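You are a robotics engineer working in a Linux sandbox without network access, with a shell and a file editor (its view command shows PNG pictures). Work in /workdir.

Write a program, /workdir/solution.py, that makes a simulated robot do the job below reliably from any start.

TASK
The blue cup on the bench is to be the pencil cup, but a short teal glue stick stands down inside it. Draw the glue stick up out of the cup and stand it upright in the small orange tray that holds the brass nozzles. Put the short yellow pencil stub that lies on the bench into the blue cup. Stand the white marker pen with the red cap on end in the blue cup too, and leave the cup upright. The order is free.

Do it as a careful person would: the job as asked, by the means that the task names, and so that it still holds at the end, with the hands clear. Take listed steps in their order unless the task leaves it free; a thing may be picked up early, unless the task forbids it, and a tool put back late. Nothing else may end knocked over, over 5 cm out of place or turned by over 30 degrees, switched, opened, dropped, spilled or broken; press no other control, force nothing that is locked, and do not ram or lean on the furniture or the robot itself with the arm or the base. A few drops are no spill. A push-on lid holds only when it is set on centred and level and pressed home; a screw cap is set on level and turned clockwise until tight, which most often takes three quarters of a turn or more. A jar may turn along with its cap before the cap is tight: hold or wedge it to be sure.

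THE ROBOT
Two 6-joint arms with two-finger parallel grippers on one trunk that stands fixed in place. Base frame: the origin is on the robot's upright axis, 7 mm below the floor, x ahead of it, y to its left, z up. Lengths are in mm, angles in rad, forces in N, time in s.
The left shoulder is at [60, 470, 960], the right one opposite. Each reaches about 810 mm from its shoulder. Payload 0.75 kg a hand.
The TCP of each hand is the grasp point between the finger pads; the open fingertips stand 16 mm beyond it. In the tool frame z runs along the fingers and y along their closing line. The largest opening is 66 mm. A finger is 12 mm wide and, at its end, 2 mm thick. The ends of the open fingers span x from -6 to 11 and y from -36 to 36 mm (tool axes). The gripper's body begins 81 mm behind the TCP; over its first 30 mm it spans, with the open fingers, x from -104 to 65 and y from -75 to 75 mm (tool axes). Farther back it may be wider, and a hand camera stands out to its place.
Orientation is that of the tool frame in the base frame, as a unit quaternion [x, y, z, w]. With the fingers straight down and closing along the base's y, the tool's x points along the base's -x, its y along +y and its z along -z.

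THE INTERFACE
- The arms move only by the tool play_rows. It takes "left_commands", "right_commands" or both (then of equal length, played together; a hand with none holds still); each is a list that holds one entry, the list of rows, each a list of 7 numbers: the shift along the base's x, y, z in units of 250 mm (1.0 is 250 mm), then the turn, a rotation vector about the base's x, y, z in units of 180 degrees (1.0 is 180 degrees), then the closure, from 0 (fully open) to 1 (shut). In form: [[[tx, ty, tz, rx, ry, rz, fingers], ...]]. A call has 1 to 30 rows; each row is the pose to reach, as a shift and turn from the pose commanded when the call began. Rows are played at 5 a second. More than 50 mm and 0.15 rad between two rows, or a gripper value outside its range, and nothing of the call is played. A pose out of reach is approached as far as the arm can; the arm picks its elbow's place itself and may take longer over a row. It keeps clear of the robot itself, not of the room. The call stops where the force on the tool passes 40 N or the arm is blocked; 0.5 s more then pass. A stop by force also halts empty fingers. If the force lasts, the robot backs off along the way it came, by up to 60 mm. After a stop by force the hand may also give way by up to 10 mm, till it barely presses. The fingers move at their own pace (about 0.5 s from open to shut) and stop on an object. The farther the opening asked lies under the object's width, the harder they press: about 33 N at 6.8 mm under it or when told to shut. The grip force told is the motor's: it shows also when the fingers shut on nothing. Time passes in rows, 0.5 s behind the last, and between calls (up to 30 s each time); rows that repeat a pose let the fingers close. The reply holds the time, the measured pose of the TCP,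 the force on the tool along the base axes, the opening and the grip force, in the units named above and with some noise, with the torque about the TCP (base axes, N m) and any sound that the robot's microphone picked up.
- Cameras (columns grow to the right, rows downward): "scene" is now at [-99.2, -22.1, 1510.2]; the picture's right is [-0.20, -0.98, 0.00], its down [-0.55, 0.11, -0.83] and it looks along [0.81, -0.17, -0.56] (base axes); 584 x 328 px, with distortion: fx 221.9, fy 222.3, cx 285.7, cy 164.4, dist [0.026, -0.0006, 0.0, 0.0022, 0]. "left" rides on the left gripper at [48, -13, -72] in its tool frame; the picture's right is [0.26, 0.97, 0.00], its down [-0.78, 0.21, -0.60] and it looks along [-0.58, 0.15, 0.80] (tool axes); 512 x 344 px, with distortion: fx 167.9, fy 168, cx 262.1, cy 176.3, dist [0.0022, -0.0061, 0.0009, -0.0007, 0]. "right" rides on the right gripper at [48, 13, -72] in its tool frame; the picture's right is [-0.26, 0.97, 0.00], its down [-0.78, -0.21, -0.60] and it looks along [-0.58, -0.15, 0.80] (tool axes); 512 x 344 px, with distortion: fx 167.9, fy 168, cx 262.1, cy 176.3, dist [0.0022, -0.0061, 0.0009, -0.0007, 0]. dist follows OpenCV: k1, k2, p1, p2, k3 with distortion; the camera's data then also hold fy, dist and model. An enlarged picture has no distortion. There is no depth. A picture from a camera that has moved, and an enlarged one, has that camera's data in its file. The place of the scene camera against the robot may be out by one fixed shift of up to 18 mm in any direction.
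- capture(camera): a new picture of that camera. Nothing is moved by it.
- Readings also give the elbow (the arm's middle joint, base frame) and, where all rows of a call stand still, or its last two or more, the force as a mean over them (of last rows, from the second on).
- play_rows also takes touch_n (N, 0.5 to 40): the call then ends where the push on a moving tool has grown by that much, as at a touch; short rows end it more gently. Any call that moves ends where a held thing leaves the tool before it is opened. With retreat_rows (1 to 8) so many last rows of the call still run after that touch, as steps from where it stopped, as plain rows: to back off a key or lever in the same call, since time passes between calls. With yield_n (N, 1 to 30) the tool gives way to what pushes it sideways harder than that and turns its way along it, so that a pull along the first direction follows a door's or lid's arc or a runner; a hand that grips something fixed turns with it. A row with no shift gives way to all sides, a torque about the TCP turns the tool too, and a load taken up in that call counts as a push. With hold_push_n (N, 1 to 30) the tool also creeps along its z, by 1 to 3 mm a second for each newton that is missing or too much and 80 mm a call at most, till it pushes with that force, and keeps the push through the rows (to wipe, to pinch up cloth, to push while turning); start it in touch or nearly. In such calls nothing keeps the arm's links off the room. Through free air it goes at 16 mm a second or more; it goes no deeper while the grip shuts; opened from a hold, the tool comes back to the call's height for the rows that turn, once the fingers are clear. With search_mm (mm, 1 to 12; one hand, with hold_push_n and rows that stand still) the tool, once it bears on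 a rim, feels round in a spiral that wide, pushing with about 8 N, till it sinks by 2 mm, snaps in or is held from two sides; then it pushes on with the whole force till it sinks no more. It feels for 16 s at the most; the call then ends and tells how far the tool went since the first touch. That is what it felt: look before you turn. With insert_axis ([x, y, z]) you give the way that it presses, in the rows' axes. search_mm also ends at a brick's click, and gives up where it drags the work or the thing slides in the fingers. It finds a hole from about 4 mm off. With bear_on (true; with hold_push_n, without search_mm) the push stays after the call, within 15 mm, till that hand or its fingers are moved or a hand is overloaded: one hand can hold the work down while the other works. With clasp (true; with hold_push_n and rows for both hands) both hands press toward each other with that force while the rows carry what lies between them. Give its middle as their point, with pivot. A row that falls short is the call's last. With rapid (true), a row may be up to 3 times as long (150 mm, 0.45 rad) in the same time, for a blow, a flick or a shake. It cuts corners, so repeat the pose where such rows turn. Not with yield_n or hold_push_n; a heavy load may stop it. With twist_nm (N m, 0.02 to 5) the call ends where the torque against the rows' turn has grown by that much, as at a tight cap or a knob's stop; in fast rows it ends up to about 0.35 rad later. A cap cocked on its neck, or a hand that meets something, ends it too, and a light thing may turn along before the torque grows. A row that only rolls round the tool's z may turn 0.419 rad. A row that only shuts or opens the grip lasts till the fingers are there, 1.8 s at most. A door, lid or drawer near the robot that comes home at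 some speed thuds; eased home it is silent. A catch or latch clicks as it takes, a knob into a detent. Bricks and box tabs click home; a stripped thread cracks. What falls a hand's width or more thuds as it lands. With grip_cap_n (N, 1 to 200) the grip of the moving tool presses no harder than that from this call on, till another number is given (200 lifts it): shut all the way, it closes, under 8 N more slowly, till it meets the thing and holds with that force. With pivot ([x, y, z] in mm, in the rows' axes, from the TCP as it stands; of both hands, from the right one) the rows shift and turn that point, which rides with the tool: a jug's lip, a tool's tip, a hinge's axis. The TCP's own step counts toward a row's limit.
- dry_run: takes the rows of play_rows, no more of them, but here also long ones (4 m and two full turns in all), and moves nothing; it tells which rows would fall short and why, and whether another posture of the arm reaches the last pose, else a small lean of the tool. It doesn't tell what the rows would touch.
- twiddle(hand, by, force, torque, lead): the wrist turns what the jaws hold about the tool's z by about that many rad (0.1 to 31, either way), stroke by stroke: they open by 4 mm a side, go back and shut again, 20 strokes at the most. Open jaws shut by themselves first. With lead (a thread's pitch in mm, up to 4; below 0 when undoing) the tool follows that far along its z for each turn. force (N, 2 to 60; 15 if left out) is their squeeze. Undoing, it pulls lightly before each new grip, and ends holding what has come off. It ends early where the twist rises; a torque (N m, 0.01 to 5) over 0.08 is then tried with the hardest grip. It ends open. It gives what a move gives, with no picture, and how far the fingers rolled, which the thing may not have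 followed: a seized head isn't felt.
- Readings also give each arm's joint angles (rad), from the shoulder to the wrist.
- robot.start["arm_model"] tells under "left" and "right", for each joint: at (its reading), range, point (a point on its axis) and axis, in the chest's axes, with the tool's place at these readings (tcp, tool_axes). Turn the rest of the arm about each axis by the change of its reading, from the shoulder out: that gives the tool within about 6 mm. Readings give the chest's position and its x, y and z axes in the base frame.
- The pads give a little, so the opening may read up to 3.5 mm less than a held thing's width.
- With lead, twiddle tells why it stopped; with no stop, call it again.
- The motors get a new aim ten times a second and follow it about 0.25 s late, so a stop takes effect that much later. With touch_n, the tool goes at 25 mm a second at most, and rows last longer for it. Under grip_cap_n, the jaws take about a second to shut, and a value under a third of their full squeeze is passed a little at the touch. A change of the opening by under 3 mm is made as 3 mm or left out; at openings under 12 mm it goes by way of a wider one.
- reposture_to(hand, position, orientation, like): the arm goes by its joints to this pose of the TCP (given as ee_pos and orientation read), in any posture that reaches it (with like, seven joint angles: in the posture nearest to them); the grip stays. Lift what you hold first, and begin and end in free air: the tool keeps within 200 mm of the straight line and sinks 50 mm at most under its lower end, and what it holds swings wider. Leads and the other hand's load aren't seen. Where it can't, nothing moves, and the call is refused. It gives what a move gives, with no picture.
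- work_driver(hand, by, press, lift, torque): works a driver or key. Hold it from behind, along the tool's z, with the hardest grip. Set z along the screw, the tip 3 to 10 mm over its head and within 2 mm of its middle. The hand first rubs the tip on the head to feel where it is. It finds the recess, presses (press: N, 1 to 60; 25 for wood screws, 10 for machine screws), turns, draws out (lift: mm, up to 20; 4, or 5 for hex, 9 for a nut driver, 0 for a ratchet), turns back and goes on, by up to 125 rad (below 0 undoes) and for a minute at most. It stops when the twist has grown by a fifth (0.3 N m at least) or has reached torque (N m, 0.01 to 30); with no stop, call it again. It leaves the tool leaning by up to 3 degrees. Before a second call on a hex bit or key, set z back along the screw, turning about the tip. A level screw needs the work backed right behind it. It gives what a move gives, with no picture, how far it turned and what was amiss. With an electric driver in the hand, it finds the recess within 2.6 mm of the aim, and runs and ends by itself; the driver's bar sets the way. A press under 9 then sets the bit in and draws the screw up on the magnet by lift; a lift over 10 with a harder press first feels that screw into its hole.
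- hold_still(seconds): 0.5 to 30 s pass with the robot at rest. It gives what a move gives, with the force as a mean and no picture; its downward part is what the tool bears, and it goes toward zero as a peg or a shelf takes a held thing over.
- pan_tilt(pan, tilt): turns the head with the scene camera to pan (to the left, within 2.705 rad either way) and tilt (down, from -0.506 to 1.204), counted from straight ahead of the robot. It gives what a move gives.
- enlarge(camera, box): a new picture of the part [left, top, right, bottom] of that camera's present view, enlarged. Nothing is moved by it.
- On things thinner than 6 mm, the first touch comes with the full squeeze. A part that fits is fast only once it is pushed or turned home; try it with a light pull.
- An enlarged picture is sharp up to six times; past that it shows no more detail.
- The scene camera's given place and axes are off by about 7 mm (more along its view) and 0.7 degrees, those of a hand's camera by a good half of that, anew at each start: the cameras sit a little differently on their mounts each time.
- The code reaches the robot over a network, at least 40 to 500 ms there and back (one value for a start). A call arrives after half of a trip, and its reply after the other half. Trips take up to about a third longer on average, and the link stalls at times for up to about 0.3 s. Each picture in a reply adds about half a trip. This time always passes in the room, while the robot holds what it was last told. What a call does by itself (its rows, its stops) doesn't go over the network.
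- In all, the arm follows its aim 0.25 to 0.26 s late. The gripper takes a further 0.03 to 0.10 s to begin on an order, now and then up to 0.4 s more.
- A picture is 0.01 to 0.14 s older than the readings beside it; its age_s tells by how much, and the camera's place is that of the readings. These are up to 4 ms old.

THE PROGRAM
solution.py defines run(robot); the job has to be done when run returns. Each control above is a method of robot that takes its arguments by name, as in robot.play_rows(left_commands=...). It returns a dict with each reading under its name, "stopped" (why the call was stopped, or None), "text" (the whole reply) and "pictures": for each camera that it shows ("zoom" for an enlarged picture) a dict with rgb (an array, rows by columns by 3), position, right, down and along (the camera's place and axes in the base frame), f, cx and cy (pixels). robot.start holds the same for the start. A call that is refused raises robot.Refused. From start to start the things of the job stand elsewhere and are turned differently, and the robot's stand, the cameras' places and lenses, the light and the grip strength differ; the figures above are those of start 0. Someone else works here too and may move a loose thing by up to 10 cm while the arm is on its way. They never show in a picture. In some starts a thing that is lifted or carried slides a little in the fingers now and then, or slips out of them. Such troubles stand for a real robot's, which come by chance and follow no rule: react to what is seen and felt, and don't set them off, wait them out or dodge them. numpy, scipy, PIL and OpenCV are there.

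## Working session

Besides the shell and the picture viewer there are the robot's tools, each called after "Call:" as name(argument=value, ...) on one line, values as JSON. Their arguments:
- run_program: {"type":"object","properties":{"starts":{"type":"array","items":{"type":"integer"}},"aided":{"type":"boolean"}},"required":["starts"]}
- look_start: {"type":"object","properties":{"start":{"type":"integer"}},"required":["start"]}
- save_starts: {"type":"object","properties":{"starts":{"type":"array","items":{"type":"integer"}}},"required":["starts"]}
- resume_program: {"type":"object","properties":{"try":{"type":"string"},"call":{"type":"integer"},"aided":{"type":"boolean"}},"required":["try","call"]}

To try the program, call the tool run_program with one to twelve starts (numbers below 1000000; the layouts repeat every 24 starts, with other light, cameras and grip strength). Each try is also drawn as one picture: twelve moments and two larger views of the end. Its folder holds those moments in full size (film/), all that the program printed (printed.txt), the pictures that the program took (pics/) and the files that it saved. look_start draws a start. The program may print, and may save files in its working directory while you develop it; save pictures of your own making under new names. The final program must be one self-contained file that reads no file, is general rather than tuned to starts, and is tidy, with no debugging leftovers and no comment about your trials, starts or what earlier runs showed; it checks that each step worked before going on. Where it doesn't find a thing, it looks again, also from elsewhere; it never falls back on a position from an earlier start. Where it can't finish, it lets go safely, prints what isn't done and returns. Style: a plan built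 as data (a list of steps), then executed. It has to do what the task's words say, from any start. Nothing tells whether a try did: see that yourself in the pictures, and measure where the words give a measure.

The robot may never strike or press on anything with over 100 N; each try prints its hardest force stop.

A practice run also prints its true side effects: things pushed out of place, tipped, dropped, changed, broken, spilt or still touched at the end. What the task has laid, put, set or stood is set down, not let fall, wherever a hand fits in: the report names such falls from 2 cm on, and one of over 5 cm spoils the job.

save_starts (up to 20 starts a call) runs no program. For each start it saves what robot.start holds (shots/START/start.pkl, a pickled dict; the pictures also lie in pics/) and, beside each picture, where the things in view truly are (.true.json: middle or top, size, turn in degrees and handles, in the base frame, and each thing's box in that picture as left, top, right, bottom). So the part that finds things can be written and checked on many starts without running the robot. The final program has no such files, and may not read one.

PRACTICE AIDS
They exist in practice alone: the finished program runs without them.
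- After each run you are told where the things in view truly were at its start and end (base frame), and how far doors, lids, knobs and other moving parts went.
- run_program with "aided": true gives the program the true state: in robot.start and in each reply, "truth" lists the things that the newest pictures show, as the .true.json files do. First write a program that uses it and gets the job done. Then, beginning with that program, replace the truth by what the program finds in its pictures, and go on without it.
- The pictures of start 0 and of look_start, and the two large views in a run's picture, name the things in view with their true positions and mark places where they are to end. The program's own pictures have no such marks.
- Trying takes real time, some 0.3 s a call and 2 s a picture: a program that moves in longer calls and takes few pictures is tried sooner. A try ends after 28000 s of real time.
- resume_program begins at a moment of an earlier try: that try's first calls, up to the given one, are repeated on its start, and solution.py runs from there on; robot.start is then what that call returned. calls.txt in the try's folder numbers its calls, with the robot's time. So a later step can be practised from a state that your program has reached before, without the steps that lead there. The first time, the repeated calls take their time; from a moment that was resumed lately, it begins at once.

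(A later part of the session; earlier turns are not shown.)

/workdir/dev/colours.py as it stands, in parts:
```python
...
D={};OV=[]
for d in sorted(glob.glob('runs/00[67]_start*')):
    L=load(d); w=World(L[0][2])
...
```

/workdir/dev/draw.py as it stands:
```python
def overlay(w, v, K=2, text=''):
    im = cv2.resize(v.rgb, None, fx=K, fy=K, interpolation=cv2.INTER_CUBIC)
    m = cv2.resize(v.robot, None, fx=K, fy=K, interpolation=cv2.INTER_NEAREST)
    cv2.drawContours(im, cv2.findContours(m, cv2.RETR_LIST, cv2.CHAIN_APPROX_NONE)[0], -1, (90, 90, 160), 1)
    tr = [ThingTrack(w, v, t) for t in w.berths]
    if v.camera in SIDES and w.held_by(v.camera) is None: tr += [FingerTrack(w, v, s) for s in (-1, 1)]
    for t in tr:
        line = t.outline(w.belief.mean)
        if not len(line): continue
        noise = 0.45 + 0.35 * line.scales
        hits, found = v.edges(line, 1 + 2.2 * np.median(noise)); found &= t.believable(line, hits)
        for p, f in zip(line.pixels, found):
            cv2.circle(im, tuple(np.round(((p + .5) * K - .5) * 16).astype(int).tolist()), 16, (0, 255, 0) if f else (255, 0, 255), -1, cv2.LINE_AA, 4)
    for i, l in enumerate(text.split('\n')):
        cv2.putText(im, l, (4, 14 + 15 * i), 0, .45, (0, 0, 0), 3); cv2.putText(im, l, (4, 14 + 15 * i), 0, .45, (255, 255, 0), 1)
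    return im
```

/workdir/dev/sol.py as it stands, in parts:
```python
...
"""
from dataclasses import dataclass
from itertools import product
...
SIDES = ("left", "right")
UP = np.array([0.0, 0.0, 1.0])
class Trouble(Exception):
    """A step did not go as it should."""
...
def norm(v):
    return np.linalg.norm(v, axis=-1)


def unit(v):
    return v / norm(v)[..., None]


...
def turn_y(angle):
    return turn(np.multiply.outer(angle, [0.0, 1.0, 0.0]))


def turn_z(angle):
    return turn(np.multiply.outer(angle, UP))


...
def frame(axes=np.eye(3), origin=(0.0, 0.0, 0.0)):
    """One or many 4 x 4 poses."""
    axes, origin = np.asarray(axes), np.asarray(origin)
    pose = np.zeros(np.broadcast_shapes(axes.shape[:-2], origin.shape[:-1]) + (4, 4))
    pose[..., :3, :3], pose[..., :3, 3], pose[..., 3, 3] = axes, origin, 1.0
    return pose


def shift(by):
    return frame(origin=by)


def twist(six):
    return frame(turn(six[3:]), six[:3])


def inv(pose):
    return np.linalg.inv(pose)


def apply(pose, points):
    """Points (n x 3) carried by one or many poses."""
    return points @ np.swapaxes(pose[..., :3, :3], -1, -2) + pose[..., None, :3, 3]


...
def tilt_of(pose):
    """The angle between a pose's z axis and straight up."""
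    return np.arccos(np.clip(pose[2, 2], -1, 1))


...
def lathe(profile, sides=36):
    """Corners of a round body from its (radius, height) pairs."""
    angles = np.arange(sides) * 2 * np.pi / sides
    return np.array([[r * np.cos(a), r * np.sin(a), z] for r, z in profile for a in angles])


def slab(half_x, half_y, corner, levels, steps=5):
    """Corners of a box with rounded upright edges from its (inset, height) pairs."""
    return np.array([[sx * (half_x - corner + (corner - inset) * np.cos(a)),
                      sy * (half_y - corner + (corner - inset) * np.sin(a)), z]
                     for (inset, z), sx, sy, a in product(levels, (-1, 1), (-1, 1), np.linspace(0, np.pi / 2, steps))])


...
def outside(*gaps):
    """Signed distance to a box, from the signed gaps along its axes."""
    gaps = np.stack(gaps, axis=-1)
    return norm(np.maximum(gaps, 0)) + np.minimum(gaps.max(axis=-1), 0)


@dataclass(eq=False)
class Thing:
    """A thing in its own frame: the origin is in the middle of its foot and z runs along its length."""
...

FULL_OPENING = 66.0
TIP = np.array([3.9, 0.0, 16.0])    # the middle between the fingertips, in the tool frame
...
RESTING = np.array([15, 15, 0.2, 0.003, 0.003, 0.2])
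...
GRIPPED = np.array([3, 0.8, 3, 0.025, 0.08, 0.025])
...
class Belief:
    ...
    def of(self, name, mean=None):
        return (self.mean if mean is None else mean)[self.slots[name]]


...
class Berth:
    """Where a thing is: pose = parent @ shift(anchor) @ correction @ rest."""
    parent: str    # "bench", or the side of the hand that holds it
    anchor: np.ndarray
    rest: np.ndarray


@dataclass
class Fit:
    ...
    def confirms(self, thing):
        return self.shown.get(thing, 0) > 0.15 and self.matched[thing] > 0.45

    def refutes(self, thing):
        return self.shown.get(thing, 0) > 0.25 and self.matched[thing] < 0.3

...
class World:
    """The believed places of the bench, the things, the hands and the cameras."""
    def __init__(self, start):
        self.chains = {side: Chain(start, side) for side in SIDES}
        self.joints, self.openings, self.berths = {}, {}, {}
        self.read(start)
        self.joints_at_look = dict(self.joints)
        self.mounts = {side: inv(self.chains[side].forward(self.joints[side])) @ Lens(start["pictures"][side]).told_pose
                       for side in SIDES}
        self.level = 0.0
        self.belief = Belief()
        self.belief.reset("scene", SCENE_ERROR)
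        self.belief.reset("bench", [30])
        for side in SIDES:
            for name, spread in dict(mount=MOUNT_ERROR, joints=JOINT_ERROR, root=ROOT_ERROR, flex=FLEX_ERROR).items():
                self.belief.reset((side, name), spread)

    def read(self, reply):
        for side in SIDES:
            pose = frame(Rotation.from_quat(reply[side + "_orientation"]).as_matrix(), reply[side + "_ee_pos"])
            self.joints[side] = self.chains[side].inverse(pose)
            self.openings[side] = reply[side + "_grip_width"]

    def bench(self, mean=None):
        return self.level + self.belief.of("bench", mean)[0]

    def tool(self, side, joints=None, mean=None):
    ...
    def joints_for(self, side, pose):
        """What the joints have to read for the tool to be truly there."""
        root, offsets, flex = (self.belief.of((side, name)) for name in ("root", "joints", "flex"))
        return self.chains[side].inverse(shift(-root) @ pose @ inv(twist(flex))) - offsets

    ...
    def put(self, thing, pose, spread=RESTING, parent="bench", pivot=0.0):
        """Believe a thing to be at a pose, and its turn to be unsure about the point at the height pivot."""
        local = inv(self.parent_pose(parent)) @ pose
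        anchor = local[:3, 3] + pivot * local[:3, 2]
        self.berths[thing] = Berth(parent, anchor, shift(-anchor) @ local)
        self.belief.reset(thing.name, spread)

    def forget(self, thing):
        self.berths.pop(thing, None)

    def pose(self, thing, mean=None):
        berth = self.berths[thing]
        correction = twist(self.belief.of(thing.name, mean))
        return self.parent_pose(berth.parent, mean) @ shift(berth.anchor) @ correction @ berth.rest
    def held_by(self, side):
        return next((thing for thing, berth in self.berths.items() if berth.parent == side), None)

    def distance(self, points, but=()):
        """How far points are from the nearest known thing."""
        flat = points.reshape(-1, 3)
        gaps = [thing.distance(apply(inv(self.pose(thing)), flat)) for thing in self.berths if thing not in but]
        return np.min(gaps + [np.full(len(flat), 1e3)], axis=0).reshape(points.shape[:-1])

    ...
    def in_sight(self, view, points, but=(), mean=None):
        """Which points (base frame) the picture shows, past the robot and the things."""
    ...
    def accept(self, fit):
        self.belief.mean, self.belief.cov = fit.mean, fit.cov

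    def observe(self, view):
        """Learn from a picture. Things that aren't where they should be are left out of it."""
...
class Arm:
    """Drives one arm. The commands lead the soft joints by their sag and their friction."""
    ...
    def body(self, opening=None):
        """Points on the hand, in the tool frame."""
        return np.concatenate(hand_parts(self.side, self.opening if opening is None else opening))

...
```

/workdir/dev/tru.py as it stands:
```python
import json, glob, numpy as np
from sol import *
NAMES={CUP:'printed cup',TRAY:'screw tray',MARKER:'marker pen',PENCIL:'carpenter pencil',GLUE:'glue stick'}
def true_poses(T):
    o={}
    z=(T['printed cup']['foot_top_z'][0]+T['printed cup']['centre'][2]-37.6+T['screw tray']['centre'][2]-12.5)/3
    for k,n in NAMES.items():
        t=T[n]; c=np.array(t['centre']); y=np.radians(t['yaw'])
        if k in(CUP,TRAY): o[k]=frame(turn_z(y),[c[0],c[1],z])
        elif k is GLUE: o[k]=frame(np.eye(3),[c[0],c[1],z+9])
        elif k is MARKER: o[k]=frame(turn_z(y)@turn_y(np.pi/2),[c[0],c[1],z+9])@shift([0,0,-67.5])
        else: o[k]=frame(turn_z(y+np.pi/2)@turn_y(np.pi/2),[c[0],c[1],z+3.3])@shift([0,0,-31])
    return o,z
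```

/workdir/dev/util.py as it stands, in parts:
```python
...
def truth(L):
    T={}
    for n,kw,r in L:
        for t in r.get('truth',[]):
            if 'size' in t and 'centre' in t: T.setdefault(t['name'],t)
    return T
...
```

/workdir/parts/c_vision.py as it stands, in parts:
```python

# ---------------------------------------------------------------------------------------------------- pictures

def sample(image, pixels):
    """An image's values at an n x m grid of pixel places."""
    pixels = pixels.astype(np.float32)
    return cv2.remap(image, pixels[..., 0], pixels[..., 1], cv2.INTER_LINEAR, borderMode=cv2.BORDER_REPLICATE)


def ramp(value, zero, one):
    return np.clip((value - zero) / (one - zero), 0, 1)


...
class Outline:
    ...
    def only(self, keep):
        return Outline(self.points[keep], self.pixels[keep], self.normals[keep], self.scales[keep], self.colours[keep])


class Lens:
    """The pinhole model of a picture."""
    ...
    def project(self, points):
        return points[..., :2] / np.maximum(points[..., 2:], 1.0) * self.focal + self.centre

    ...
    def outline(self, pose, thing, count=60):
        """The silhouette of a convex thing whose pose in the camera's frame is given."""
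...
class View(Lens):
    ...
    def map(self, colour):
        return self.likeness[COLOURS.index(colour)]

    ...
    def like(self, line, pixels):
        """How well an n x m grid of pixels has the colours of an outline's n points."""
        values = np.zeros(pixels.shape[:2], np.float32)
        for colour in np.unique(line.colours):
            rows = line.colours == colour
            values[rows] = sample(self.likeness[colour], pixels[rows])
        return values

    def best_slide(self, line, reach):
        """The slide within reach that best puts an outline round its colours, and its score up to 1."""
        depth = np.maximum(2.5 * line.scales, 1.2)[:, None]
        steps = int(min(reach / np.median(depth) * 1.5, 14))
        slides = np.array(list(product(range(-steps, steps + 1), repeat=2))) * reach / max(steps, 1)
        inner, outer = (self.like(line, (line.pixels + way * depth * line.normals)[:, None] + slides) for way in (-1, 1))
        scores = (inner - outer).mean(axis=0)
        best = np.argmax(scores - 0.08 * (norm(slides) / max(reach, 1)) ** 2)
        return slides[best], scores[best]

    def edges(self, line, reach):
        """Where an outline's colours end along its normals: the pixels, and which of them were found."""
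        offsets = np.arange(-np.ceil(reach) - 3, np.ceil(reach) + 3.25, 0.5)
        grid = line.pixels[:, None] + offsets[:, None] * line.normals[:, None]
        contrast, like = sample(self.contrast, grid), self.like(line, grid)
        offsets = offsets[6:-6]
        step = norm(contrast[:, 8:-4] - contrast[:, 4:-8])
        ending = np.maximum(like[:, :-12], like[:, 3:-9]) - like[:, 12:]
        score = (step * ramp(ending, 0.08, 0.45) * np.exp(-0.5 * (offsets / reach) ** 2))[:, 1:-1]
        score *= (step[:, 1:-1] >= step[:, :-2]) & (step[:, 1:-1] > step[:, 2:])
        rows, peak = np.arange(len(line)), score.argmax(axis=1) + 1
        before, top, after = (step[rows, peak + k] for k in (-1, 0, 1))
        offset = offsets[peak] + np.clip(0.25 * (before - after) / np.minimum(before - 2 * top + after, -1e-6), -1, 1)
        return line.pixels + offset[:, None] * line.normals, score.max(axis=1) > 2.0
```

View /tmp/b.png

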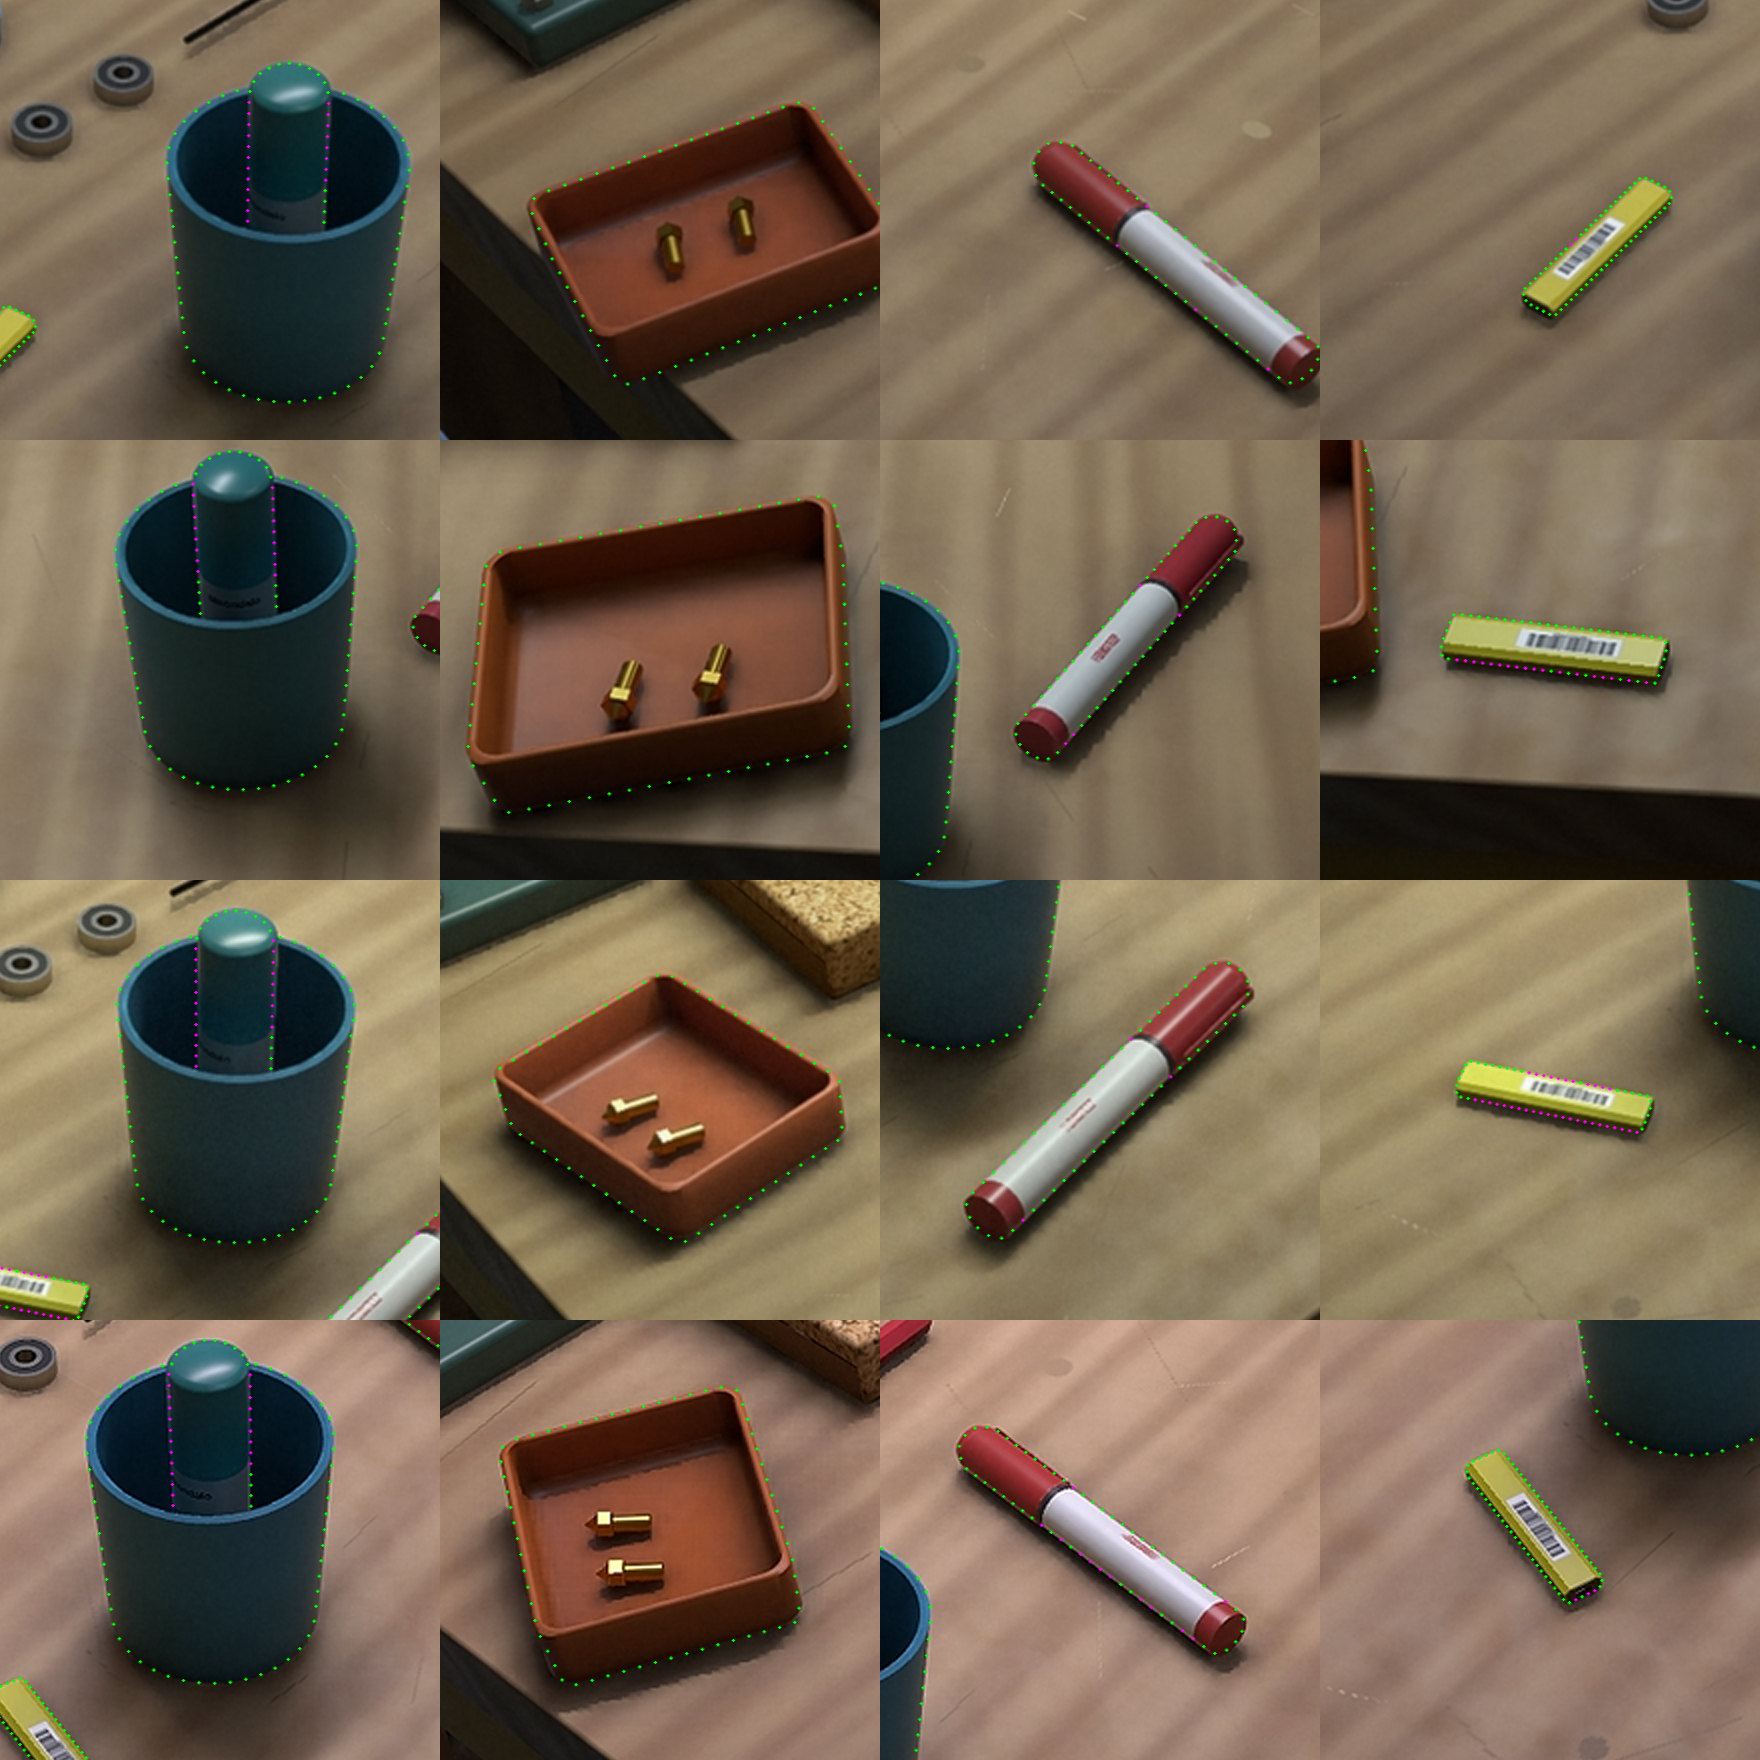

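```bash
cd /workdir && python3 - <<'EOF'
def sub(f,a,b):
    s=open(f).read(); assert s.count(a)==1,(f,a,s.count(a)); open(f,'w').write(s.replace(a,b))
f='parts/c_vision.py'
sub(f,'''        inner, outer = (self.like(line, (line.pixels + way * depth * line.normals)[:, None] + slides) for way in (-1, 1))
        scores = (inner - outer).mean(axis=0)
''','''        sides = [(line.pixels + way * depth * line.normals)[:, None] + slides for way in (-1, 1)]
        inner, outer = (self.like(line, side) for side in sides)
        step = norm(sample(self.contrast, sides[0]) - sample(self.contrast, sides[1]))
        scores = (inner - outer + 0.6 * np.minimum(inner, outer) * ramp(step, 4, 16)).mean(axis=0)
''')
sub(f,'''        step = norm(contrast[:, 8:-4] - contrast[:, 4:-8])
        ending = np.maximum(like[:, :-12], like[:, 3:-9]) - like[:, 12:]
        score = (step * ramp(ending, 0.08, 0.45) * np.exp(-0.5 * (offsets / reach) ** 2))[:, 1:-1]
''','''        step = norm(contrast[:, 8:-4] - contrast[:, 4:-8]) + 12 * (like[:, 4:-8] - like[:, 8:-4])
        inner = np.maximum(like[:, :-12], like[:, 3:-9])
        ending = np.maximum(ramp(inner - like[:, 12:], 0.08, 0.45), 0.3 * inner)
        score = (step * ending * np.exp(-0.5 * (offsets / reach) ** 2))[:, 1:-1]
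''')
f='parts/b_things.py'
s=open(f).read()
a=s.index("@dataclass(eq=False)\nclass Thing"); b=s.index("FULL_OPENING =")
s=s[:a]+'''def spins(count, whole=2 * np.pi):
    return frame(turn_z(np.arange(count) * whole / count))


def disc(radius, spacing):
    """Level grid points round the origin."""
    marks = np.arange(-int(radius / spacing), int(radius / spacing) + 1) * spacing
    points = np.array(list(product(marks, marks, [0.0])))
    return points[norm(points) <= radius]


@dataclass(eq=False)
class Thing:
    """A thing in its own frame: the origin is in the middle of its foot and z runs along its length."""
    name: str
    hull: np.ndarray
    bands: tuple    # (height up to which it holds, colour), from the foot on

    def __post_init__(self):
        self.half_x, self.half_y, self.length = self.hull.max(axis=0)

    def colours(self, heights):
        tops, names = zip(*self.bands)
        return np.array([COLOURS.index(name) for name in names])[np.searchsorted(tops[:-1], heights)]

    def spine(self, pose, count=2):
        """Points along its axis, from foot to head."""
        return apply(pose, np.outer(np.linspace(0, self.length, count), UP))


@dataclass(eq=False)
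class Rod(Thing):
    grips: tuple        # how far below its upper end the fingertips may take it
    either_end: bool    # whether it may be stood on its head

    def ends(self):
        """Its frames with the origin in an end that it may stand on."""
        return np.array([frame(), frame(np.diag([1, -1, -1]), self.length * UP)])[:1 + self.either_end]

    def postures(self):
        lying = spins(32) @ frame(turn_y(np.pi / 2), self.half_x * UP)
        return np.concatenate([lying, [frame()]]) if self.length < 5 * 2 * self.half_x else lying

    def distance(self, p):
        return outside(norm(p[..., :2]) - self.half_y, np.abs(p[..., 2] - self.length / 2) - self.length / 2)


class Cup(Thing):
    floor = 9.0

    def postures(self):
        return spins(1)

    def room(self, p):
        """How far points lie inside the wall, seen from above."""
        return 30.5 + 5.0 * np.clip(p[..., 2] / self.length, 0, 1) - norm(p[..., :2])

    def distance(self, p):
        return outside(np.abs(self.room(p) + 1.4) - 1.4, p[..., 2] - self.length)


class Tray(Thing):
    floor = 3.0

    def postures(self):
        return spins(16, np.pi)

    def room(self, p):
        """How far points lie inside the wall, seen from above."""
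        return -outside(np.abs(p[..., 0]) - 45.5, np.abs(p[..., 1]) - 35.5)

    def distance(self, p):
        return outside(np.abs(self.room(p) + 2.2) - 2.2, p[..., 2] - self.length)


COLOURS = ("blue", "orange", "yellow", "red", "white", "black", "brass")
CUP = Cup("cup", lathe([(33.2, 0), (38.2, 74.2), (37.6, 75)], 48), ((75, "blue"),))
TRAY = Tray("tray", slab(50, 39.8, 6, [(3, 0), (2, 1), (0, 24.5), (0.5, 25)]), ((25, "orange"),))
GLUE = Rod("glue stick", lathe([(11.5, 0), (12.3, 1), (12.3, 90), (11.3, 93.5), (9, 96), (5, 97)]),
           ((12, "blue"), (52, "white"), (97, "blue")), grips=(22, 27), either_end=False)
PENCIL = Rod("pencil stub", slab(3.3, 6.5, 1.5, [(0, 0), (0, 62)], 2), ((62, "yellow"),),
             grips=(13,), either_end=True)
MARKER = Rod("marker pen", lathe([(7.4, 0), (8.3, 1), (9, 130.5), (6.5, 135)], 24),
             ((8, "red"), (86, "white"), (135, "red")), grips=(28, 42), either_end=True)
VESSELS = (CUP, TRAY)

'''+s[b:]
open(f,'w').write(s)
f='parts/d_world.py'
sub(f,'''    def distance(self, points, but=()):''','''    def local(self, thing, vessel):
        return inv(self.pose(vessel)) @ self.pose(thing)

    def vessel_of(self, thing):
        """The vessel in which a thing's lower end is, if any."""
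        for vessel in VESSELS:
            if vessel in self.berths and thing not in VESSELS:
                low = min(thing.spine(self.local(thing, vessel)), key=lambda end: end[2])
                if vessel.room(low) > 0 and low[2] < vessel.length - 5:
                    return vessel
        return None

    def within_reach(self, point):
        return any(150 < norm(point - chain.shoulder) < 850 for chain in self.chains.values())

    def distance(self, points, but=()):''')
sub(f,'''    def forget(self, thing):
        self.berths.pop(thing, None)
''','''    def forget(self, thing):
        """Drop a thing, and what is in it, from the belief."""
        for other in [other for other, berth in self.berths.items()
                      if other is thing or berth.parent == "bench" and self.vessel_of(other) is thing]:
            del self.berths[other]
''')
sub(f,'''    rest: np.ndarray
''','''    rest: np.ndarray
    clutter: np.ndarray    # points, in its own frame, where small parts were seen in it
''')
sub(f,"Berth(parent, anchor, shift(-anchor) @ local)","Berth(parent, anchor, shift(-anchor) @ local, np.zeros((0, 3)))")
sub(f,"CREEP = ","LEANING = np.array([3, 3, 1.5, 0.08, 0.08, 0.3])\nCREEP = ")
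EOF
cat > parts/f_eyes.py <<'EOF'


# ----------------------------------------------------------------------------------------------------- finding

def poses_in(vessel, rod):
    """Ways in which a rod may rest in a vessel, in the vessel's frame: upright, or tipped against the wall."""
    feet = disc(60, 5) + vessel.floor * UP
    feet = shift(feet[vessel.room(feet) > rod.half_x])
    leans = np.arange(0, 1.5, 0.04)
    tipped = (feet[::2, None] @ spins(20)).reshape(-1, 1, 4, 4) @ frame(turn_y(leans), np.outer(np.sin(leans), rod.half_x * UP))
    touching = vessel.distance(rod.spine(tipped, 16)[:, :, 1:]).min(axis=-1) < rod.half_x
    return np.concatenate([feet, tipped[np.arange(len(tipped)), touching.argmax(axis=1)]])


class Eyes:
    """Takes the pictures and finds the things in them."""

    def __init__(self, robot, world):
        self.robot, self.world = robot, world
        self.lenses = {camera: Lens(picture) for camera, picture in robot.start["pictures"].items()}

    def wide(self, camera):
        picture = self.robot.capture(camera=camera)["pictures"][camera]
        self.lenses[camera] = Lens(picture)
        return self.world.view(camera, picture)

    def close(self, camera, points):
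        """A picture that is enlarged round some points."""
        lens = self.lenses[camera]
        shares = np.clip(lens.project(apply(inv(self.world.eye(camera, lens)), points)) / lens.size, 0, 1)
        width = min(np.ptp(shares, axis=0).max() + (0.1 if camera == "scene" else 0.3), 0.95)
        corner = np.clip((shares.min(axis=0) + shares.max(axis=0) - width) / 2, 0, 1 - width)
        box = (np.array([corner, corner + width]) * lens.size).astype(int).ravel().tolist()
        return self.world.view(camera, self.robot.enlarge(camera=camera, box=box)["pictures"]["zoom"])

    def close_on(self, camera, *things):
        points = [apply(self.world.pose(thing), thing.hull) for thing in things]
        if camera in SIDES:
            points.append(apply(self.world.tool(camera), TIP[None]))
        return self.close(camera, np.concatenate(points))

    def support(self, view, thing, pose, reach=0.0):
        """How much of a thing's outline a picture bears out near a pose, and the slide in pixels for that."""
        line = view.outline(inv(self.world.eye(view.camera, view)) @ pose, thing, 40)
        if len(line):
            line = line.only(self.world.in_sight(view, apply(pose, line.points), [thing]))
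        if len(line) < 5:
            return 0.0, np.zeros(2)
        slide, score = view.best_slide(line, reach * np.median(line.scales))
        return (score - 0.15) * len(line) / 40, slide

    def on_bench(self, view, thing, levels):
        """The best (score, pose) for each patch of the thing's colour, best first."""
        eye = self.world.eye(view.camera, view)
        (start, _), (end, colour) = ((0, None), *thing.bands)[-2:]
        mask = (view.map(colour) > 0.6) & (view.robot == 0)
        _, _, stats, centres = cv2.connectedComponentsWithStats(mask.astype(np.uint8))

        def resting(pixel, level, posture):
            middle = apply(posture, (start + end) / 2 * UP[None])[0]
            ray = eye[:3, :3] @ view.ray(pixel)
            depth = (level + middle[2] - eye[2, 3]) / min(ray[2], -1e-3)
            return shift(eye[:3, 3] + depth * ray - middle) @ posture, depth

        found = []
        for area, centre in zip(stats[1:, cv2.CC_STAT_AREA], centres[1:]):
            trials = []
            for level, posture in product(levels, thing.postures()) if area > 5 else ():
                pose, depth = resting(centre, level, posture)
                size = area * (depth / view.focal[0]) ** 2 / (2 * thing.half_y * max(end - start, 2 * thing.half_x))
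                if 0.12 < size < 3 and self.world.within_reach(pose[:3, 3]):
                    score, slide = self.support(view, thing, pose, reach=16)
                    trials.append((score, resting(centre + slide, level, posture)[0]))
            found += sorted(trials, key=lambda trial: -trial[0])[:1]
        return sorted(found, key=lambda trial: -trial[0])

    def best_of(self, view, thing, poses):
        return max(poses, key=lambda pose: self.support(view, thing, pose)[0])

    def adopt(self, view, thing, pose, spread=RESTING, parent="bench", pivot=None):
        """Believe a thing to be near a pose if the picture bears that out."""
        world, before = self.world, self.world.snapshot()
        world.put(thing, pose, spread, parent, thing.length / 2 if pivot is None else pivot)
        fit = world.fit(view, [thing])
        if fit.confirms(thing) and fit.matched[thing] > 0.6 and fit.strain < 25:
            world.accept(fit)
            return True
        world.restore(before)
        return False

    def gauge_bench(self):
        """Find the cup with the head's camera; its size in the picture tells the height of the bench."""
        world = self.world
        levels = world.chains["left"].shoulder[2] + np.arange(-330, 90, 30)
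        for _, rough in self.on_bench(self.wide("scene"), CUP, levels)[:4]:
            view = self.close("scene", apply(rough, CUP.hull))
            for score, pose in self.on_bench(view, CUP, np.arange(levels[0], levels[-1], 10))[:1]:
                world.level = pose[2, 3]
                if score > 0.35 and self.adopt(view, CUP, pose):
                    return True
                world.level = None
        return False

    def seek_on_bench(self, camera, thing):
        world, levels = self.world, [self.world.bench()]
        known = [world.pose(other)[:3, 3] for other, berth in world.berths.items() if berth.parent == "bench"]
        for around in known[:1] * (camera == "scene") + [None]:
            survey = self.wide(camera) if around is None else self.close(camera, around + disc(330, 110))
            for score, rough in self.on_bench(survey, thing, levels)[:3]:
                if score > 0.12:
                    view = self.close(camera, apply(rough, thing.hull))
                    if any(score > 0.3 and self.adopt(view, thing, pose)
                           for score, pose in self.on_bench(view, thing, levels)[:1]):
                        return True
        return False

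    def seek_in(self, camera, rod, vessel):
        if vessel not in self.world.berths:
            return False
        view = self.close(camera, apply(self.world.pose(vessel), lathe([(50, 0), (50, rod.length)], 8)))
        self.world.observe(view)
        pose = self.best_of(view, rod, self.world.pose(vessel) @ poses_in(vessel, rod))
        upright = tilt_of(pose) < 0.03
        return self.adopt(view, rod, pose, LEANING * ([1, 1, 0.3, 0.2, 0.2, 1] if upright else 1))

    def seek(self, camera, thing):
        """Look for a thing where it should be, then on the bench, then in the vessels."""
        world = self.world
        if world.level is None:
            return self.gauge_bench()
        if thing in world.berths and world.observe(self.close_on(camera, thing)).confirms(thing):
            return True
        world.forget(thing)
        return self.seek_on_bench(camera, thing) or (
            thing not in VESSELS and any(self.seek_in(camera, thing, vessel) for vessel in VESSELS))

    def seek_in_hand(self, view, thing):
        """Find a held thing that has slid or turned between the fingers."""
        tool = self.world.tool(view.camera)
        slips = [twist(np.array([x, 0, z, 0, angle, 0])) for x, z, angle in
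                 product(np.arange(-15, 16, 5), np.arange(-15, 16, 5), np.arange(-0.7, 0.71, 0.1))]
        pose = self.best_of(view, thing, tool @ slips @ inv(tool) @ self.world.pose(thing))
        return self.adopt(view, thing, pose, GRIPPED, view.camera, (inv(pose) @ tool)[2, 3])

    def note_nozzles(self, view):
        """Mark where brass shows on the tray's floor."""
        world, berth = self.world, self.world.berths[TRAY]
        cells = disc(60, 1.5) + (TRAY.floor + 5) * UP
        cells = cells[TRAY.room(cells) > 3]
        points = apply(world.pose(TRAY), cells)
        eye = world.eye(view.camera, view)
        rays = unit(cells - apply(inv(world.pose(TRAY)), eye[None, :3, 3]))
        seen = world.in_sight(view, points) & (TRAY.room(cells - 5 * rays / rays[:, 2:]) > 3)
        if seen.sum() > 400:
            brass = sample(view.map("brass"), view.project(apply(inv(eye), points[seen]))[:, None])[:, 0]
            berth.clutter = np.concatenate([berth.clutter, cells[seen][brass > np.median(brass) + 0.33]])

    def watch(self, side, *things):
        """Look with the head and with a hand. Trouble if one of the things is not where it was."""
        world, load = self.world, self.world.held_by(side)
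        overview = world.observe(self.close_on("scene", *things))
        view = self.close_on(side, *things)
        for thing in things:
            if thing is not load and overview.refutes(thing) and world.vessel_of(thing) is None:
                world.forget(thing)
        fit = world.observe(view)
        for thing in things:
            if not (fit.confirms(thing) or thing is load and self.seek_in_hand(view, thing)
                    or overview.confirms(thing) and not fit.refutes(thing)):
                raise Trouble(f"the {thing.name} is not where it was")
EOF
cat > parts/g_grasp.py <<'EOF'


# ---------------------------------------------------------------------------------------------------- grasping

def standing(world, rod, vessel):
    """Upright poses on the roomiest spot of a vessel's floor, in the vessel's frame."""
    feet = disc(60, 1.0) + vessel.floor * UP
    feet = feet[vessel.room(feet) > rod.half_y]
    others = [rod, *VESSELS] + [thing for thing in world.berths if world.vessel_of(thing) is not vessel]
    contents = world.distance(rod.spine(world.pose(vessel) @ shift(feet), 24), others).min(axis=1)
    clutter = norm(feet[:, None, :2] - world.berths[vessel].clutter[:, :2]).min(axis=1, initial=1e3) - 2
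    room = np.min([vessel.room(feet), contents, clutter], axis=0)
    return shift(feet[np.argmax(room - 0.03 * norm(feet))]) @ spins(36)


def leaning(world, rod, vessel):
    """Poses with the foot on a cup's floor and the head just short of its wall, which leave room for the marker."""
    lean = 0.25
    head = np.array([rod.length * np.sin(lean), 0, vessel.floor + rod.length * np.cos(lean)])
    foot = [vessel.room(head) - rod.half_x - 5, 0, vessel.floor + rod.half_x * np.sin(lean)]
    return spins(36) @ frame(turn_y(lean), foot)


def backed(tool, by):
    return tool @ shift(-by * UP)


def raised(pose, by):
    return shift(by * UP) @ pose


def shortfall(value, wanted, scale):
    return (np.maximum(wanted - value, 0) / scale) ** 2


def awkwardness(arm, tools):
    """A cost of tool poses for a stretched elbow, a straight wrist and joints near their stops."""
    q = arm.world.joints_for(arm.side, tools)
    margins = np.minimum(q - arm.chain.range[:, 0], arm.chain.range[:, 1] - q)
    return (shortfall(q[:, 2], 1.05, 0.2) + shortfall(q[:, 2], 0.6, 0.02) + shortfall(q[:, 4], 0.65, 0.12)
            + shortfall(margins, 0.3, 0.05).sum(axis=1) + 0.25 * q[:, 3] ** 2 + 0.05 * q[:, 5] ** 2)


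def crowding(arm, tools, opening, rod):
    """A cost of tool poses at which the hand comes near the bench or a thing other than the rod."""
    world, points = arm.world, arm.body(opening)
    wanted = np.interp(-points[:, 2], [-16, 70], [5, 22])
    swept = apply(tools, points)
    near_things = shortfall(world.distance(swept, [rod]) / wanted, 1, 0.15).max(axis=1)
    near_bench = shortfall(swept[:, points[:, 2] < -30, 2] - world.bench(), 32, 5).max(axis=1)
    return near_things + near_bench


def best_release(arm, rod, hold, spots):
    """The cost and the index of the best of the spots for a rod's end, given the tool's pose in that end's frame."""
    tools = spots @ hold
    costs = (awkwardness(arm, tools) + awkwardness(arm, raised(tools, 80))) / 2
    few = np.argsort(costs)[:8]
    costs = costs[few] + crowding(arm, tools[few], 2 * rod.half_y + 10, rod)
    return costs.min(), few[costs.argmin()]


@dataclass
class Grasp:
    cost: float
    arm: Arm
    hold: np.ndarray    # the tool's pose in the rod's frame
    opening: float


def holds(rod, lying, slant, flip, grip):
    """Tool poses all round a rod, in the frame of the end that will go down, with their costs.

    The fingers point at that end by the angle slant; on a lying rod their tips come down to the bench.
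    """
    if lying:
        widest = 0.4 if rod.half_x > 5 else 0.16
        angles = np.linspace(-widest, widest, 7)
        depths = (rod.half_x - rod.half_y * np.abs(np.sin(angles))) / np.cos(angles) - 5 * np.sin(slant)
        costs = 4 * (angles / widest) ** 2
    else:
        angles = np.linspace(0, 2 * np.pi, 24 if rod.half_x > 5 else 2, endpoint=False)
        depths, costs = np.full(len(angles), 7.0), np.zeros(len(angles))
    tips = np.outer(depths, [1, 0, 0]) + (rod.length - grip) * UP
    return frame(turn_z(angles)) @ frame(turn_y(np.pi / 2 + slant) @ turn_z(flip), tips) @ shift(-TIP), costs


def best_grasp(arms, world, rod, spots):
    """The grasp that is easiest both to take where the rod is and to let go of on one of the spots."""
    pose, grasps = world.pose(rod), []
    lying = abs(pose[2, 2]) < 0.2
    for arm, (upended, end), slant, flip, grip in product(
            arms, enumerate(rod.ends()), np.radians(np.arange(10, 76, 5)), (0, np.pi), rod.grips):
        poses, costs = holds(rod, lying, slant, flip, grip)
        tools = pose @ end @ poses
        costs = costs + 3 * upended + 3 * (flip > 0) + (max(rod.grips) - grip) / 10
        costs += (awkwardness(arm, tools) + awkwardness(arm, raised(tools, 40 if lying else 80))) / 2
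        for index in np.argsort(costs)[:3]:
            if costs[index] < min([100] + [grasp.cost for grasp in grasps]):
                cost = costs[index] + best_release(arm, rod, poses[index], spots)[0]
                way_in = np.array([backed(tools[index], by) for by in (0, 20, 40, 60)])
                grasps += [Grasp(cost + crowding(arm, way_in, 2 * (rod.half_y + play), rod).max() + (11 - play) / 2,
                                 arm, end @ poses[index], 2 * (rod.half_y + play)) for play in (11, 6)]
    grasp = min(grasps, key=lambda grasp: grasp.cost, default=None)
    if grasp is None or grasp.cost > 60:
        raise Trouble(f"no hand gets at the {rod.name}")
    return grasp
EOF
python3 - <<'EOF'
def sub(f,a,b):
    s=open(f).read(); assert s.count(a)==1,(f,a,s.count(a)); open(f,'w').write(s.replace(a,b))
f='/workdir/parts/d_world.py'
sub(f,"self.level = 0.0","self.level = None    # the bench's height, once it is known")
sub(f,'''        return self.level + self.belief.of("bench", mean)[0]
''','''        return (self.level or 0.0) + self.belief.of("bench", mean)[0]

    def snapshot(self):
        return dict(self.berths), deepcopy(self.belief)

    def restore(self, snapshot):
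        self.berths, self.belief = snapshot
''')
sub('/workdir/parts/a_geometry.py',"from dataclasses","from copy import deepcopy\nfrom dataclasses")
EOF
cat > dev/ed.py <<'EOF'
def sub(f,a,b):
    import glob
    f=glob.glob(f'/workdir/parts/{f}_*.py')[0] if len(f)==1 else f
    s=open(f).read(); assert s.count(a)==1,(f,a,s.count(a)); open(f,'w').write(s.replace(a,b))
def span(f,a,b,new):
    import glob
    f=glob.glob(f'/workdir/parts/{f}_*.py')[0] if len(f)==1 else f
    s=open(f).read(); assert s.count(a)==1,(f,a,s.count(a)); i=s.index(a); j=s.index(b,i+1) if b else len(s); open(f,'w').write(s[:i]+new+s[j:])
EOF
cat > dev/plantest.py <<'EOF'
import sys,glob,time; sys.path.insert(0,'dev')
from util import *
from tru import *
np.set_printoptions(precision=2,suppress=True,linewidth=200)
for d in sorted(glob.glob('runs/00[67]_start*')):
    L=load(d); w=World(L[0][2]); arms=[Arm(None,w,s) for s in SIDES]
    TP,z=true_poses(truth(L)); w.level=z
    for t,p in TP.items(): w.put(t,p)
    w.berths[TRAY].clutter=np.array([[sx*13+dx,-8+dy,7.5] for sx in(-1,1) for dx in(-3,0,3) for dy in np.linspace(-7,7,7)])
    out=d[-2:]
    for rod,ves,fn in((GLUE,TRAY,standing),(PENCIL,CUP,leaning),(MARKER,CUP,standing)):
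        t0=time.time(); spots=w.pose(ves)@fn(w,rod,ves)
        try: g=best_grasp(arms,w,rod,spots)
        except Trouble as e: out+=' | '+str(e); continue
        up=int(g.hold[2,2]>0); end=rod.ends()[up]; h=inv(end)@g.hold
        c,i=best_release(g.arm,rod,h,spots)
        q1=w.joints_for(g.arm.side,w.pose(rod)@g.hold); q2=w.joints_for(g.arm.side,spots[i]@h)
        out+=f' | {g.arm.side[0]} {g.cost:4.1f} u{up} f{int(h[2,0]>0)} b{np.degrees(np.arcsin(-h[2,2])):.0f} s{np.degrees(np.arcsin((w.pose(rod)@g.hold)[2,1])):3.0f} e{q1[2]:.2f}/{q2[2]:.2f} p{q1[4]:.1f}/{q2[4]:.1f}'
        w.put(rod,spots[i]@inv(end))
    print(out,f'{time.time()-t0:.1f}')
EOF
cat parts/[a-z]_*.py dev/draw.py > dev/sol.py; python3 dev/plantest.py
```

```text
24 | l  0.4 u0 f0 b45 s  0 e1.18/1.84 p0.6/0.7 | l 24.5 u1 f1 b40 s -0 e1.81/0.88 p0.3/0.9 | r  6.0 u1 f0 b35 s -8 e1.32/1.08 p0.6/0.6 0.1
25 | l  1.5 u0 f0 b40 s  0 e1.02/1.28 p0.6/1.3 | r 13.8 u1 f1 b40 s -0 e1.47/1.10 p0.5/0.8 | r 10.6 u1 f0 b10 s 23 e0.77/1.09 p1.1/1.3 0.1
26 | l  0.3 u0 f0 b50 s  0 e1.14/1.67 p0.7/0.7 | l 11.8 u0 f1 b40 s -0 e1.46/0.92 p1.4/0.9 | r  0.7 u0 f0 b25 s  0 e1.47/1.17 p0.8/0.6 0.1
27 | l  0.7 u0 f0 b45 s  0 e1.08/1.77 p0.6/0.7 | r 12.9 u1 f1 b40 s -0 e1.60/1.14 p0.8/0.8 | r  1.4 u0 f0 b30 s  8 e1.54/1.29 p0.6/1.0 0.1
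28 | l  0.2 u0 f0 b50 s  0 e1.22/1.71 p0.6/0.7 | l 16.9 u1 f1 b40 s -0 e0.77/1.03 p1.5/0.8 | r  0.6 u0 f0 b30 s  0 e1.25/1.17 p0.9/0.6 0.1
29 | l  0.7 u0 f0 b45 s  0 e1.10/2.14 p0.6/0.7 | l 24.4 u1 f0 b35 s  0 e0.95/0.92 p1.8/0.7 | r 57.3 u1 f0 b25 s-23 e0.61/1.15 p1.0/0.6 0.3
30 | l  0.6 u0 f0 b45 s  0 e1.12/1.82 p0.6/0.7 | l 31.8 u1 f1 b35 s -0 e1.95/0.96 p0.3/0.8 | r  4.8 u0 f0 b10 s-15 e0.83/1.19 p1.2/0.7 0.3
31 | l  0.1 u0 f0 b50 s  0 e1.24/1.58 p0.7/0.6 | l 10.3 u0 f1 b40 s -0 e1.49/1.09 p1.1/0.8 | l  3.8 u1 f0 b30 s  0 e1.35/1.24 p0.7/1.0 0.1
32 | l  0.4 u0 f0 b45 s  0 e1.17/1.89 p0.6/0.6 | r 18.4 u1 f0 b40 s  0 e1.41/0.99 p1.0/0.8 | r  4.0 u1 f0 b25 s  0 e1.71/1.24 p0.6/1.0 0.1
33 | l  0.2 u0 f0 b55 s  0 e1.19/1.79 p0.8/0.7 | l 26.3 u0 f1 b40 s  3 e2.18/1.14 p0.2/0.8 | r  3.7 u0 f0 b20 s  0 e0.96/0.90 p1.0/0.5 0.2
34 | l  0.6 u0 f0 b45 s  0 e1.11/1.66 p0.6/0.7 | l 29.4 u1 f0 b35 s  3 e1.72/0.94 p0.4/0.7 | r  3.9 u1 f0 b35 s  0 e1.33/1.26 p0.6/0.7 0.1
35 | l  0.4 u0 f0 b45 s  0 e1.14/1.61 p0.6/0.7 | l 15.9 u0 f1 b40 s -0 e1.36/0.88 p1.2/0.8 | r  4.3 u1 f0 b30 s  0 e1.60/1.29 p0.5/0.6 0.1
36 | l  0.3 u0 f0 b45 s  0 e1.18/1.55 p0.6/0.6 | l 12.6 u0 f1 b40 s -0 e1.09/0.90 p1.3/0.9 | r  2.1 u0 f0 b30 s -8 e1.13/1.12 p0.8/0.7 0.1
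37 | l  0.9 u0 f0 b40 s  0 e1.09/1.29 p0.6/1.6 | l 52.3 u0 f1 b35 s -0 e1.24/0.84 p0.7/0.8 | r  6.8 u1 f1 b30 s -0 e1.08/1.08 p0.8/0.7 0.1
38 | l  0.2 u0 f0 b50 s  0 e1.24/1.88 p0.6/0.7 | l 13.3 u1 f1 b40 s -0 e2.08/1.07 p0.7/0.8 | r  6.8 u0 f0 b15 s-23 e0.85/1.13 p1.0/0.7 0.2
39 | r  0.5 u0 f0 b40 s  0 e1.29/1.16 p0.7/0.6 | r 11.9 u0 f1 b40 s -0 e0.86/1.03 p1.5/0.8 | r  1.4 u0 f0 b10 s -8 e1.05/1.24 p1.3/1.2 0.1
40 | l  0.7 u0 f0 b40 s  0 e1.13/1.60 p0.6/0.7 | r 13.3 u1 f1 b40 s -0 e1.33/1.06 p0.7/0.8 | r  3.6 u1 f0 b35 s  0 e1.30/1.36 p0.9/0.7 0.1
41 | l  0.8 u0 f0 b45 s  0 e1.08/1.70 p0.6/0.7 | l 25.3 u0 f1 b35 s -0 e1.71/0.88 p1.0/0.8 | r  5.3 u0 f0 b10 s 23 e0.97/1.09 p1.0/1.0 0.3
42 | l  0.7 u0 f0 b45 s  0 e1.12/1.56 p0.6/0.7 | l 25.0 u1 f0 b35 s  0 e1.94/0.90 p0.6/0.7 | r  0.7 u0 f0 b35 s  0 e1.57/1.14 p0.9/0.6 0.4
43 | l  0.9 u0 f0 b40 s  0 e1.11/1.26 p0.6/1.3 | r 12.0 u0 f1 b40 s -0 e0.89/0.97 p0.8/0.8 | r  5.0 u1 f0 b30 s -8 e1.69/1.40 p0.5/0.7 0.1
44 | r  0.0 u0 f0 b75 s  0 e2.14/1.67 p0.9/1.0 | r  9.5 u0 f1 b40 s -0 e1.60/1.73 p1.5/1.7 | r  0.7 u0 f0 b30 s  0 e2.75/1.83 p0.7/1.7 0.1
45 | l  0.6 u0 f0 b45 s  0 e1.10/1.66 p0.6/0.7 | r 13.3 u1 f1 b40 s -0 e1.44/1.09 p0.6/0.8 | r  6.4 u1 f1 b30 s -0 e1.20/1.25 p0.7/1.0 0.1
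46 | l  0.8 u0 f0 b45 s  0 e1.07/1.56 p0.6/0.7 | l 24.8 u0 f0 b35 s  0 e1.51/0.84 p0.8/0.7 | r  1.6 u0 f0 b10 s  8 e1.00/1.21 p1.3/1.0 0.3
47 | l  0.2 u0 f0 b50 s  0 e1.24/1.75 p0.7/0.7 | r 49.6 u1 f1 b30 s -0 e1.52/0.92 p0.6/0.6 | r  0.6 u0 f0 b30 s  0 e1.35/1.19 p1.0/0.6 0.4
```

```bash
cd /workdir && cat > /tmp/s.py <<'EOF'
import sys,glob,time; sys.path.insert(0,'dev')
from util import *
from tru import *
np.set_printoptions(precision=1,suppress=True,linewidth=200)
L=load('runs/006_start34'); w=World(L[0][2]); arm=Arm(None,w,'left')
TP,z=true_poses(truth(L)); w.level=z
w.put(CUP,TP[CUP]); w.put(PENCIL,TP[PENCIL])
spots=w.pose(CUP)@leaning(w,PENCIL,CUP)
for flip in (0,np.pi):
  for b in range(10,50,5):
    h=holds(PENCIL,True,np.radians(b),flip,13)[0][3]
    c,i=best_release(arm,PENCIL,h,spots); T=spots[i]@h
    P=arm.body(23); d=w.distance(apply(T,P),[PENCIL]); wanted=np.interp(-P[:, 2], [-16, 70], [5, 22]); k=np.argmin(d/wanted)
    zz=apply(T,P)[:,2]-z
    Tp=w.pose(PENCIL)@h; zp=apply(Tp,P)[:,2]-z; m=P[:,2]<-30
    print(round(flip),b,round(c,1),'awk',awkwardness(arm,T[None]),'near',P[k],d[k].round(1),'bench',zz.min().round(),'pick',zp[m].min().round(),P[m][zp[m].argmin()])
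EOF
python3 /tmp/s.py
```

```text
0 10 48.0 awk [0.7] near [ 18.4 -30.6 -28.6] -0.5 bench 36.0 pick 47.0 [-18.5 -16.  -35. ]
0 15 50.5 awk [0.5] near [ 18.4 -30.6 -28.6] -0.9 bench 45.0 pick 45.0 [-18.5 -16.  -35. ]
0 20 54.0 awk [0.3] near [ 18.4  30.6 -28.6] -1.4 bench 53.0 pick 42.0 [-18.5 -16.  -35. ]
0 25 48.9 awk [0.7] near [ 18.4  30.6 -28.6] -0.6 bench 53.0 pick 39.0 [-18.5 -16.  -35. ]
0 30 42.7 awk [0.4] near [ 31.  -15.5 -38. ] 0.4 bench 53.0 pick 35.0 [-18.5 -16.  -35. ]
0 35 20.6 awk [0.3] near [ 31.   15.5 -38. ] 5.5 bench 54.0 pick 31.0 [-110.  -24.  -98.]
0 40 125.9 awk [2.] near [ 17.1 -28.  -22.3] 8.3 bench 54.0 pick 17.0 [-110.  -24.  -98.]
0 45 238.8 awk [37.3] near [ -5.2 -20.   -3.1] 7.1 bench 55.0 pick 4.0 [-110.  -24.  -98.]
3 10 89.3 awk [0.5] near [-10.6  30.6 -28.6] -0.5 bench -0.0 pick 47.0 [ 26.3 -16.  -35. ]
3 15 64.6 awk [0.5] near [-10.6  30.6 -28.6] -0.9 bench 13.0 pick 45.0 [ 26.3 -16.  -35. ]
3 20 55.0 awk [0.4] near [-10.6 -30.6 -28.6] -1.4 bench 27.0 pick 42.0 [ 26.3 -16.  -35. ]
3 25 49.0 awk [0.4] near [-10.6  30.6 -28.6] -0.6 bench 41.0 pick 39.0 [ 26.3 -16.  -35. ]
3 30 42.0 awk [0.4] near [-23.  -15.5 -38. ] 0.6 bench 53.0 pick 35.0 [ 26.3 -16.  -35. ]
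3 35 20.5 awk [0.8] near [-23.  -15.5 -38. ] 5.6 bench 54.0 pick 32.0 [ 31.  -15.5 -38. ]
3 40 33.2 awk [6.4] near [ -9.3 -28.  -22.3] 8.3 bench 54.0 pick 27.0 [ 31.  -15.5 -38. ]
3 45 231.2 awk [21.3] near [ 13.  -20.   -3.1] 7.1 bench 55.0 pick 20.0 [ 65.  -1. -68.]
```

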